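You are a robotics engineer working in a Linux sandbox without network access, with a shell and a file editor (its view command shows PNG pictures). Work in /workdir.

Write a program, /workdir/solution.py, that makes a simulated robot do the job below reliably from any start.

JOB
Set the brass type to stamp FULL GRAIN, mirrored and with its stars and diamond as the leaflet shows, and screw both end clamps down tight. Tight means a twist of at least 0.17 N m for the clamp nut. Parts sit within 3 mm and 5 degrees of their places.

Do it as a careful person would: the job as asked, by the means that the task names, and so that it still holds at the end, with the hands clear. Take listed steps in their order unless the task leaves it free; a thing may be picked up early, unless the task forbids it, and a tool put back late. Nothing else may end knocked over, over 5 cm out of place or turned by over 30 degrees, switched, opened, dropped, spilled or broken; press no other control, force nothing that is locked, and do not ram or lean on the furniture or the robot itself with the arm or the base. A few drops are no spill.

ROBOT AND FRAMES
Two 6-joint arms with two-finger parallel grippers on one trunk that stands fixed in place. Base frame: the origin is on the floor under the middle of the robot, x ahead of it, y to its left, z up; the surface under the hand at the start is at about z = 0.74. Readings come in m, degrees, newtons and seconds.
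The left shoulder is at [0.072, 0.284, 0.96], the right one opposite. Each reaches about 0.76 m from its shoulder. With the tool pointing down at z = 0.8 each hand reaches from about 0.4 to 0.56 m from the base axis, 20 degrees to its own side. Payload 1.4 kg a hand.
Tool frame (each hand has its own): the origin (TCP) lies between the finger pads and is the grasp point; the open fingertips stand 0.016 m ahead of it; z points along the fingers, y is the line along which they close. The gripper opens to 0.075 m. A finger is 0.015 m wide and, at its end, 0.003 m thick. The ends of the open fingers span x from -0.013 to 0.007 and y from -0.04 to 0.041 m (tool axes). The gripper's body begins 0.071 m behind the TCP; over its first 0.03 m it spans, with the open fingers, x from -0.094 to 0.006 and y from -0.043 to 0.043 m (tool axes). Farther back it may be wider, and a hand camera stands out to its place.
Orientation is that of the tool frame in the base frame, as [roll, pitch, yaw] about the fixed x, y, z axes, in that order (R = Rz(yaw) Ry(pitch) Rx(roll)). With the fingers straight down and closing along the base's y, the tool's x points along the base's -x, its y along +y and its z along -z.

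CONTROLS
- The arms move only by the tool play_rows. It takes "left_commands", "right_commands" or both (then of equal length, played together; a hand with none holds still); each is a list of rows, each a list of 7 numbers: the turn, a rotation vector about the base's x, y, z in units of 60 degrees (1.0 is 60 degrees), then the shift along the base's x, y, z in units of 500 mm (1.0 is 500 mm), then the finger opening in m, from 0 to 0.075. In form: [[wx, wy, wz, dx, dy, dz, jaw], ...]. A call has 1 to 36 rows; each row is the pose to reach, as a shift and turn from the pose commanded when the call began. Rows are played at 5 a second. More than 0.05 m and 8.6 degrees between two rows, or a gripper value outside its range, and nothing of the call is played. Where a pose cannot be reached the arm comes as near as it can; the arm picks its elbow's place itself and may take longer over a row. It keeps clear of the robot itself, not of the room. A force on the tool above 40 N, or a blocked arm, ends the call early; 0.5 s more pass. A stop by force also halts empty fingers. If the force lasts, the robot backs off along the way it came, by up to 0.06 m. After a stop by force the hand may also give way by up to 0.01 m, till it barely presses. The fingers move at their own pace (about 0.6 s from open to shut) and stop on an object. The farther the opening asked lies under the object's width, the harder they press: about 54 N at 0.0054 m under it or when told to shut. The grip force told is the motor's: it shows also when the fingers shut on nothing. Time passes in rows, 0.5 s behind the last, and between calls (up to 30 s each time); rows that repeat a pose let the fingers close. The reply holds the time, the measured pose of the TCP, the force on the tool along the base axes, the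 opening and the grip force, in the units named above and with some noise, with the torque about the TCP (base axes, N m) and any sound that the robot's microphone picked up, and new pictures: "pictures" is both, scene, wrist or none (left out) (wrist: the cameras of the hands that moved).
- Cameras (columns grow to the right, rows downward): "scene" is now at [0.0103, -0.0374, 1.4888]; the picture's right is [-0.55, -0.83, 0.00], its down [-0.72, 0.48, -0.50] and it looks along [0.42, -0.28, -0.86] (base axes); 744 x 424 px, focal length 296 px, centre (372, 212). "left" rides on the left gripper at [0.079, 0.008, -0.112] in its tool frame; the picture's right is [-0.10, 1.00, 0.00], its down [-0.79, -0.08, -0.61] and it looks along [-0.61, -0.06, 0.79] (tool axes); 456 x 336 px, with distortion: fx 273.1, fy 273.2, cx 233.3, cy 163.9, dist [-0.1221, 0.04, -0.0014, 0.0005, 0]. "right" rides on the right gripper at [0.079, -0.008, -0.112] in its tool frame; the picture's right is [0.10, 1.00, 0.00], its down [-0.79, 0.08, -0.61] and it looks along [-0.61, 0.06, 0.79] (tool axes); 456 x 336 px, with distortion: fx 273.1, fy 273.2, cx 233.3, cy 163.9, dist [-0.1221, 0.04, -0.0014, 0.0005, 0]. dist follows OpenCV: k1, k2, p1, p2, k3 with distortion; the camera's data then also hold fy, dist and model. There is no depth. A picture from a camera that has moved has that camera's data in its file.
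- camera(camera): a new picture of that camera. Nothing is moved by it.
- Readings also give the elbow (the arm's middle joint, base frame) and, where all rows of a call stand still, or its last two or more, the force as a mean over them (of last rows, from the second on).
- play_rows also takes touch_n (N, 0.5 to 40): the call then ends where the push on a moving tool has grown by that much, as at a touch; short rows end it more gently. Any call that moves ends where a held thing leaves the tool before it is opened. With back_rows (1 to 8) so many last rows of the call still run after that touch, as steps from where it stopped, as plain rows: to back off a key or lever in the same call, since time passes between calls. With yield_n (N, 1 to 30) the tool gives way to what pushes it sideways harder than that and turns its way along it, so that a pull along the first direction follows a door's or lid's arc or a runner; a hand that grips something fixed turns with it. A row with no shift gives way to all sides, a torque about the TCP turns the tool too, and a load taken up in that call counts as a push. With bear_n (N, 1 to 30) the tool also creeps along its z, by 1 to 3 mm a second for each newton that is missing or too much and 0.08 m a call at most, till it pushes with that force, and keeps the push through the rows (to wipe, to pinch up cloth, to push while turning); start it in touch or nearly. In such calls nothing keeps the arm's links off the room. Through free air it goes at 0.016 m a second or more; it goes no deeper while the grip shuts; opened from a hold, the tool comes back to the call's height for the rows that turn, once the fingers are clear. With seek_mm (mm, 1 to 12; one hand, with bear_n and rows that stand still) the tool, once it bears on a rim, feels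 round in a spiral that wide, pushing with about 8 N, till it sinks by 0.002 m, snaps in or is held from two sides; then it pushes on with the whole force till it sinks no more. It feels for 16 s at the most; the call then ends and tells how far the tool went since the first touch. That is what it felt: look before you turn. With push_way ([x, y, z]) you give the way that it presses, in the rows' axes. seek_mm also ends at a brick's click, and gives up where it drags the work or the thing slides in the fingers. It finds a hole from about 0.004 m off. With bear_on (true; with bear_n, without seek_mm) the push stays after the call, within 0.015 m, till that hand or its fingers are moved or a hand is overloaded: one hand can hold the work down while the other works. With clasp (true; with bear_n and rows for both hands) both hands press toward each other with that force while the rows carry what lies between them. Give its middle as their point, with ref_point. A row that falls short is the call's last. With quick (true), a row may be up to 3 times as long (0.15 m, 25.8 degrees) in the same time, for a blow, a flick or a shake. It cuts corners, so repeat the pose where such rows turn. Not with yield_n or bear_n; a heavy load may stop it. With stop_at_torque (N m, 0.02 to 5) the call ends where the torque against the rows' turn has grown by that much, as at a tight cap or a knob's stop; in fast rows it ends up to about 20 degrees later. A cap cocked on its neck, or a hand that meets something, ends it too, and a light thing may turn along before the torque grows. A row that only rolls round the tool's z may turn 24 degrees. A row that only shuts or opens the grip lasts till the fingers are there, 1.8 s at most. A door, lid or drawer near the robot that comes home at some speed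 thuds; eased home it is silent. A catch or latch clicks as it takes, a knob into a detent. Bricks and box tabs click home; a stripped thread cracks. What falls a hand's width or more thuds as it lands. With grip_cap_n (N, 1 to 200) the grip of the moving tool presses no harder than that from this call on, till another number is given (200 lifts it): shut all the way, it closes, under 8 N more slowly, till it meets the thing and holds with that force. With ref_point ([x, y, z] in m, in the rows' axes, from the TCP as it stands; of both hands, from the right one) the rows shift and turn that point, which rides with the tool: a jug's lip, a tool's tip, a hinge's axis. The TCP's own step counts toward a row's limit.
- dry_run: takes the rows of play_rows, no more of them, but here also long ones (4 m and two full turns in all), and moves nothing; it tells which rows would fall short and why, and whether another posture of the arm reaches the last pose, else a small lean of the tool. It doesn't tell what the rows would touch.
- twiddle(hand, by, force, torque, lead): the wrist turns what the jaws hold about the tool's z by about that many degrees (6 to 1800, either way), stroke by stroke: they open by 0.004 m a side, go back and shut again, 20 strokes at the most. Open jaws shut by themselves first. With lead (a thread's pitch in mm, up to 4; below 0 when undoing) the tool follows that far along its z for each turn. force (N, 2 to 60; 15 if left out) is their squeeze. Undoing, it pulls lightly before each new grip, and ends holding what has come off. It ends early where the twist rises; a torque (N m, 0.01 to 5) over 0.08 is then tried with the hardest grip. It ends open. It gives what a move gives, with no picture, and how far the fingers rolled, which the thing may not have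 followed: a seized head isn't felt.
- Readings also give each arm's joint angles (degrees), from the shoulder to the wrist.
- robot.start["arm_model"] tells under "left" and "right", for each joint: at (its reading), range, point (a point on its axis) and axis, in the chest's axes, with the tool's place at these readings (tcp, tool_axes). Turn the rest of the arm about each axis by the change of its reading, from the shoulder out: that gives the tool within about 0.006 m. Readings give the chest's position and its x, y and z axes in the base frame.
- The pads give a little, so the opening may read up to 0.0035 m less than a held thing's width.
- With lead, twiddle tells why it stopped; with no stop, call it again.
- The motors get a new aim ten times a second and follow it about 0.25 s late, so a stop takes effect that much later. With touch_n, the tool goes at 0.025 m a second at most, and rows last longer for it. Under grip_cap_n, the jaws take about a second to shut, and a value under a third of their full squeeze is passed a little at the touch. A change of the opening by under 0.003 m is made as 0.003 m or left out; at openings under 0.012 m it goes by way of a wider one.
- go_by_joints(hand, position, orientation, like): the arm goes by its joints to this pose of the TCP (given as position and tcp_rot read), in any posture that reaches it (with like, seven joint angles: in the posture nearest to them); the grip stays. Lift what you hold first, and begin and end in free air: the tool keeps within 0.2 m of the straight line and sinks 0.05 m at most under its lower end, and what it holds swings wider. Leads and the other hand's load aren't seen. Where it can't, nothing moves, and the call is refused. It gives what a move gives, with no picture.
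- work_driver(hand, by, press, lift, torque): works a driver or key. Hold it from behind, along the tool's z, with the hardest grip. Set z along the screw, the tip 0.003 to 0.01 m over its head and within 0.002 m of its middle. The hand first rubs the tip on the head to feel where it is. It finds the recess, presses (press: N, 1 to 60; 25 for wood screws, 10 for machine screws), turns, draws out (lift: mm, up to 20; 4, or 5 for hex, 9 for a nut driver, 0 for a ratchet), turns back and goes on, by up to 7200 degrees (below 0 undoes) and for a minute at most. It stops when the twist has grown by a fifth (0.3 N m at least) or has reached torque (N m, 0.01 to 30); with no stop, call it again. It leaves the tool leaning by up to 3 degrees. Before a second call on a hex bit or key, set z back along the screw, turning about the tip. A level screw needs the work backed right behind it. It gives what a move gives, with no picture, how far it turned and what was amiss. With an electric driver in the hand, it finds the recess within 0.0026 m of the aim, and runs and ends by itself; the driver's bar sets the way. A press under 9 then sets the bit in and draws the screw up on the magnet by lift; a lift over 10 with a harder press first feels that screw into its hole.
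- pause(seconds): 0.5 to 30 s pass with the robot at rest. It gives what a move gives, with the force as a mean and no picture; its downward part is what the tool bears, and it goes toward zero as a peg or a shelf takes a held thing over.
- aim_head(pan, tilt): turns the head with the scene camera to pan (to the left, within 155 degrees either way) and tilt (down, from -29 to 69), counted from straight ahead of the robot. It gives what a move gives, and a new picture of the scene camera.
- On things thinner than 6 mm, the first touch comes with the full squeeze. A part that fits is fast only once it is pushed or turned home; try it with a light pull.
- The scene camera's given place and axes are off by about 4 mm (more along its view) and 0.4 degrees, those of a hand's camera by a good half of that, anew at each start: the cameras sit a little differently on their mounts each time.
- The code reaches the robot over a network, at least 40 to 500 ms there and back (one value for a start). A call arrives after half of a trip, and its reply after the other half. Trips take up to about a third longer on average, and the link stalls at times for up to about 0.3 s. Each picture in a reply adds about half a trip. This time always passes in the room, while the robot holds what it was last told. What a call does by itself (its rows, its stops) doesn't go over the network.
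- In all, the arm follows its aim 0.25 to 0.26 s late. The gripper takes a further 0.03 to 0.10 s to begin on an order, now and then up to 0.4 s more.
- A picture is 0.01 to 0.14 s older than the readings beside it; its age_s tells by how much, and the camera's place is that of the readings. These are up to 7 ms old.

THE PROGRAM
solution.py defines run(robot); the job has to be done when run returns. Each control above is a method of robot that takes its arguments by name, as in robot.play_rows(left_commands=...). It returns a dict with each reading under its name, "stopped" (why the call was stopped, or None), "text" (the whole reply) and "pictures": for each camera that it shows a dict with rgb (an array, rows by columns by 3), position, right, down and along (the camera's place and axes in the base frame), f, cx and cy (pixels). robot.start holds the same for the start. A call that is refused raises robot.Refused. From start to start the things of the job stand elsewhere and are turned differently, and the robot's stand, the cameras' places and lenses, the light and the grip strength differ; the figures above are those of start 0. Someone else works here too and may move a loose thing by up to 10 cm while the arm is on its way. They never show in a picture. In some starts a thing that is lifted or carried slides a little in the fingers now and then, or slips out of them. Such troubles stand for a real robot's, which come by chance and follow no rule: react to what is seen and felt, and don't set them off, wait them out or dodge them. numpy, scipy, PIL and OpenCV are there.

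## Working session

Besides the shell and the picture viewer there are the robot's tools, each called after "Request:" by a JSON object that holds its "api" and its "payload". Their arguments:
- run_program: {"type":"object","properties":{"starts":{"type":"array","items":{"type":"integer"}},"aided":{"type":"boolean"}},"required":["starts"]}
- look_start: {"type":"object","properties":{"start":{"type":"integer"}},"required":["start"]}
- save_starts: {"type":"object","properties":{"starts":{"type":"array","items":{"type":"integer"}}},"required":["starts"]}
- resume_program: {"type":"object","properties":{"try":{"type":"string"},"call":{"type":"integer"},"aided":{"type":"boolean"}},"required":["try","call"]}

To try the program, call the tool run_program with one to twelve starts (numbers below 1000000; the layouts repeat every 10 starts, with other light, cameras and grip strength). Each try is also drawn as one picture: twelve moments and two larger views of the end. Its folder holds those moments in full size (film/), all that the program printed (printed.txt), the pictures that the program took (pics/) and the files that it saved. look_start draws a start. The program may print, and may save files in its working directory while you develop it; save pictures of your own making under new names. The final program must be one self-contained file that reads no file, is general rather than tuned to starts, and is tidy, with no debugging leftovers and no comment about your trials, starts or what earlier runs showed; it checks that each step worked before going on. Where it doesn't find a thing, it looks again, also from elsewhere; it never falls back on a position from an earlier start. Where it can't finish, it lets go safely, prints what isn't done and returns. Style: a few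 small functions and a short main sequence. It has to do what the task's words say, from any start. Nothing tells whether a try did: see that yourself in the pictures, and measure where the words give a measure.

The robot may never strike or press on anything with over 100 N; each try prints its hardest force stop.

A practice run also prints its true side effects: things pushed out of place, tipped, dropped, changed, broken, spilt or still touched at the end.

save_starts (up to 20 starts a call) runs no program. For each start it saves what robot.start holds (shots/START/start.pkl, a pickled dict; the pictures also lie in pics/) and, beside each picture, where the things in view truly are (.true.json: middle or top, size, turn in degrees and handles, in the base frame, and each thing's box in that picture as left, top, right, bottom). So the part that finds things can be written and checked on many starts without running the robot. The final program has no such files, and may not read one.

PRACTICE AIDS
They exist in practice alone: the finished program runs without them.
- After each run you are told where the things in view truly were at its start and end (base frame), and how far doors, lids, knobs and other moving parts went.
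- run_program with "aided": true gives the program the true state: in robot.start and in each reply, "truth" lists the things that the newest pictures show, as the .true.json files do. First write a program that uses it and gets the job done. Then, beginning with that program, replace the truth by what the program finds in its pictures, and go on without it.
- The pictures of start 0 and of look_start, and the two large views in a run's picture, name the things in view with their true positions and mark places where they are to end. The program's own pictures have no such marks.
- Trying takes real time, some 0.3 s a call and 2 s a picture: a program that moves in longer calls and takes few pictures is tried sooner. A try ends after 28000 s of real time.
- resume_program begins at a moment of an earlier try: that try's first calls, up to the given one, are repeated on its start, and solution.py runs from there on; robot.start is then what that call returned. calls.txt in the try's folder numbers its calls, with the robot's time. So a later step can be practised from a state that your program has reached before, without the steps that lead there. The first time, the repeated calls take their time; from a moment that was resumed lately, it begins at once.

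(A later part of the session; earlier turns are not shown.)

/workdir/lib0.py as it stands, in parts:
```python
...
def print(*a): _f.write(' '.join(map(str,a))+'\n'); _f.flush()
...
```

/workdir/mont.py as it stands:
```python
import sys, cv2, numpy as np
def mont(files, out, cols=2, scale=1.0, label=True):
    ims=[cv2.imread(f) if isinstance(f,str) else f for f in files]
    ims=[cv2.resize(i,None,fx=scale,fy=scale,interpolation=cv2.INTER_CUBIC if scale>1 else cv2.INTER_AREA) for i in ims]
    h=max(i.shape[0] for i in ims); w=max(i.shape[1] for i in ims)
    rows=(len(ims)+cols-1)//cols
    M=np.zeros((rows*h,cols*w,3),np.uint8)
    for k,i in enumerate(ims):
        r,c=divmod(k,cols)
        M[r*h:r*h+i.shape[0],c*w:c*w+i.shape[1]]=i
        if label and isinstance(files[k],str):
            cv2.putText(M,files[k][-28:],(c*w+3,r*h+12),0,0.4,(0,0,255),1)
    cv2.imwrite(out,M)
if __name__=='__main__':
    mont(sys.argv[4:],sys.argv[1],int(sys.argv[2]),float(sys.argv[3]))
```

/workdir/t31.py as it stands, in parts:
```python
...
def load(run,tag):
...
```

View /workdir/v/a.png

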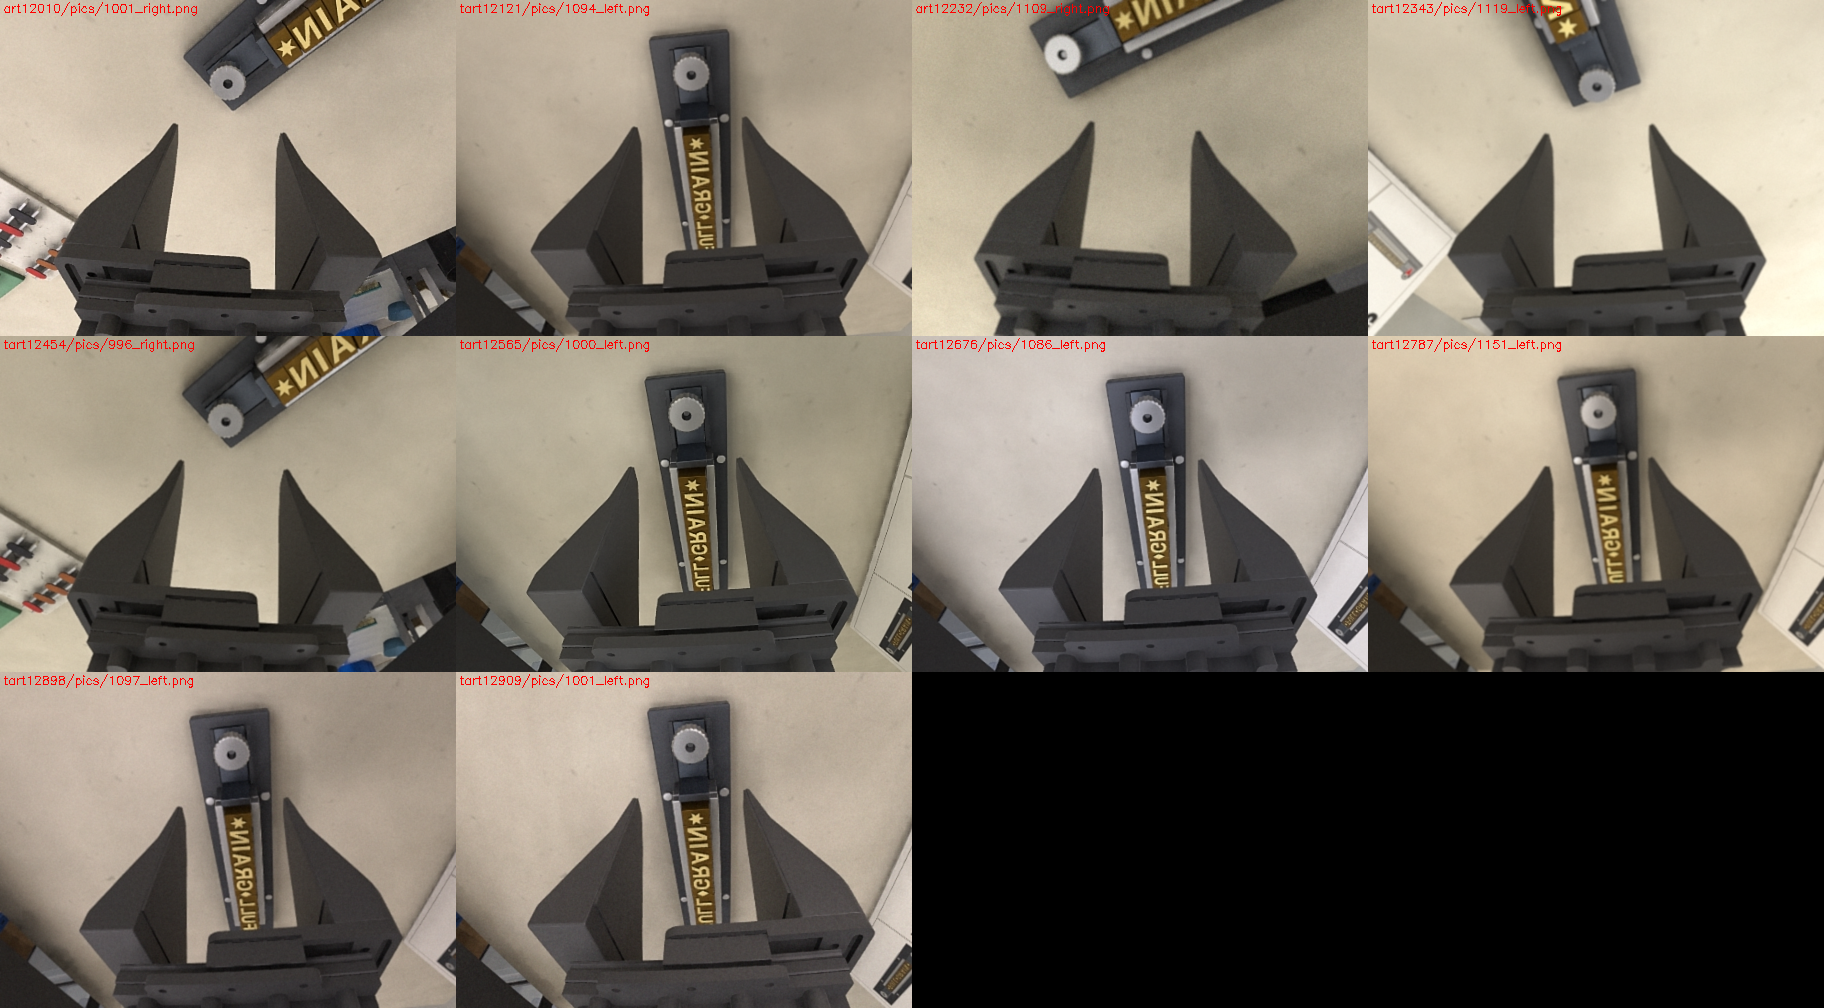

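```bash
cd /workdir; sed -n '/CHECKPOINT 13/,$p' runs/085_start11787/out.txt | cut -c1-260 | head -30; python3 - <<'E'
import sys,types,pickle,numpy as np
m=types.ModuleType('S'); sys.modules['S']=m; exec(compile(open('/workdir/old/sol082.py').read(),'s.py','exec'),m.__dict__)
for k in (12,13,14):
    x,cov,h,things,arms,placed,calls=pickle.load(open(f'runs/085_start11787/ck{k}.pkl','rb'))
    row=sorted([t for t in things if t['base'] and t['name'] in m.TYPES],key=lambda t:-t['guess'][0,3])
    print(k,np.array([x[t['own'][0]] for t in row]).round(1),np.array([cov[t['own'][0],t['own'][0]]**.5 for t in row]).round(1))
E
python3 mont.py v/a.png 2 1.0 runs/085_start11787/o0536.jpg runs/085_start11787/o0616.jpg
```

```text
[611] CHECKPOINT 13
[616] look right 0.9s holder
[616] MEASURED 2.707838651389345 [('U', True), ('I', True), ('star', True), ('G', True), ('A', True), ('L', True), ('R', True), ('N', True), ('F', True), ('diamond', True), ('L', True), ('star', True)]
[616] PLAN clamp left merit -0.03 width 22 tilt 32 32 [-12.98  -0.    37.91] final
[621] look left 0.9s 
[624] look left 0.9s 
[630] look left 0.9s 
[631] grip error [-0.33  0.16  0.15 -0.1   0.01 -0.13] opening 21.1 22 0
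[631] holding [ 30.77  -0.    25.43 173.02  -0.   -49.63]
[633] look left 0.9s clamp*
[633] in hand True [ 30.19  -0.1   25.36 172.82  -0.4  -49.88]
[638] look left 0.7s holder clamp*
[639] ROW False 2.5492838564046263
[640] look left 0.8s holder clamp*
[640] align [ 0.64 -0.24 12.31  0.28 -0.35 -0.48]
[642] look left 0.8s holder clamp*
[642] align [-0.23  1.02  2.17  0.36  0.26 -0.11]
[643] look left 0.8s holder clamp*
[643] align [-7.28  0.97  2.11  0.42  0.45 -0.15]
[645] look left 0.8s holder clamp*
[645] align [-2.64 -0.29  0.31 -0.18  0.36  0.01]
[647] look left 0.8s holder clamp*
[647] align [-1.61 -0.71 -0.52 -0.04  0.33  0.18]
[649] look left 0.8s holder clamp*
[649] align [ 0.82  1.81  1.03  0.26 -0.03  0.09]
[651] look left 0.8s holder clamp*
[651] align [-0.15 -0.34  0.04 -0.13  0.06 -0.24]
[652] down [ 0.22 -0.6  -5.81 -0.13 -0.07 -0.21] [-3.6, 1.6, 3.2]
[655] HOME 24 24 1.0 0.0
[655] look left 0.8s holder U?
12 [ 2.   1.   2.2  1.2  1.5  1.9  1.3  1.9  2.4  1.5  0.1 -0.4] [0.5 0.5 0.4 0.4 0.4 0.5 0.5 0.5 0.4 0.4 0.4 0.4]
13 [0.8 1.3 1.4 1.8 1.6 2.2 2.7 2.6 2.9 3.3 3.4 3.9] [0.3 0.3 0.3 0.3 0.3 0.4 0.4 0.4 0.5 0.5 0.6 0.6]
14 [-1.  -1.9 -0.6 -0.2 -1.2  0.  -0.4 -0.5  0.3  0.4 -0.2 -0.2] [0.7 0.7 1.  0.6 0.5 0.6 0.5 0.4 0.4 0.5 0.4 0.5]
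```

View /workdir/v/a.png

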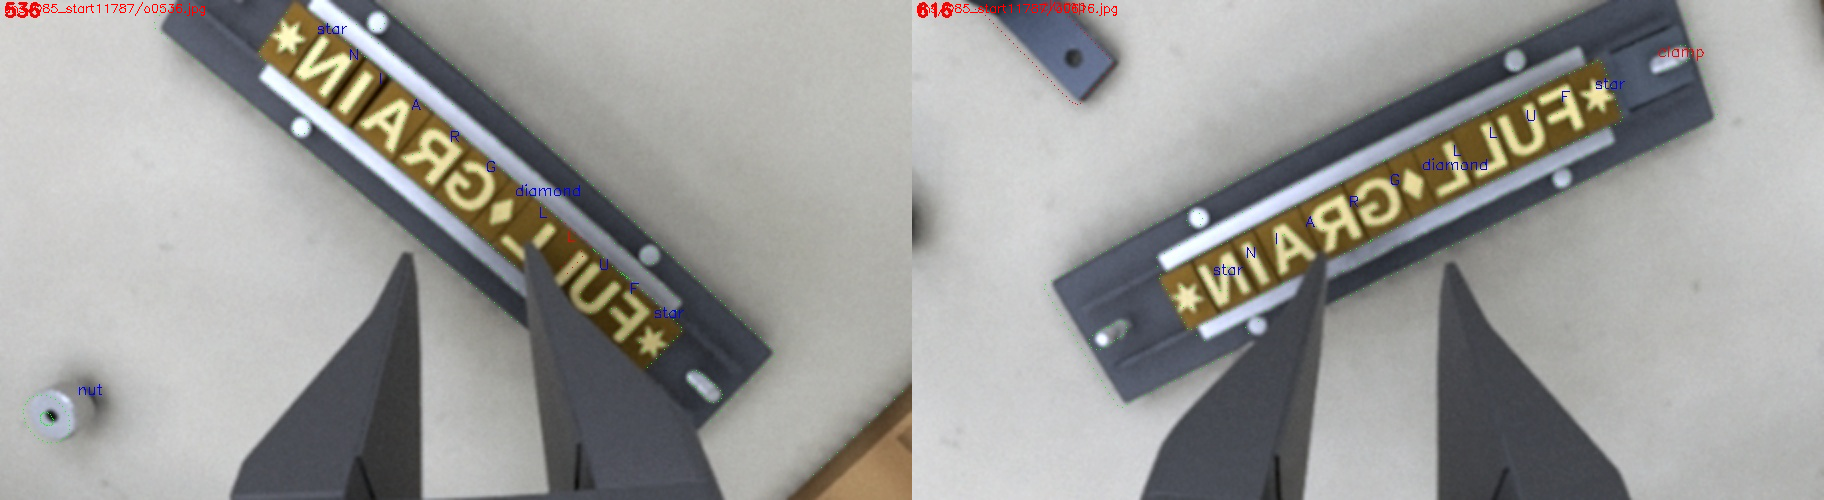

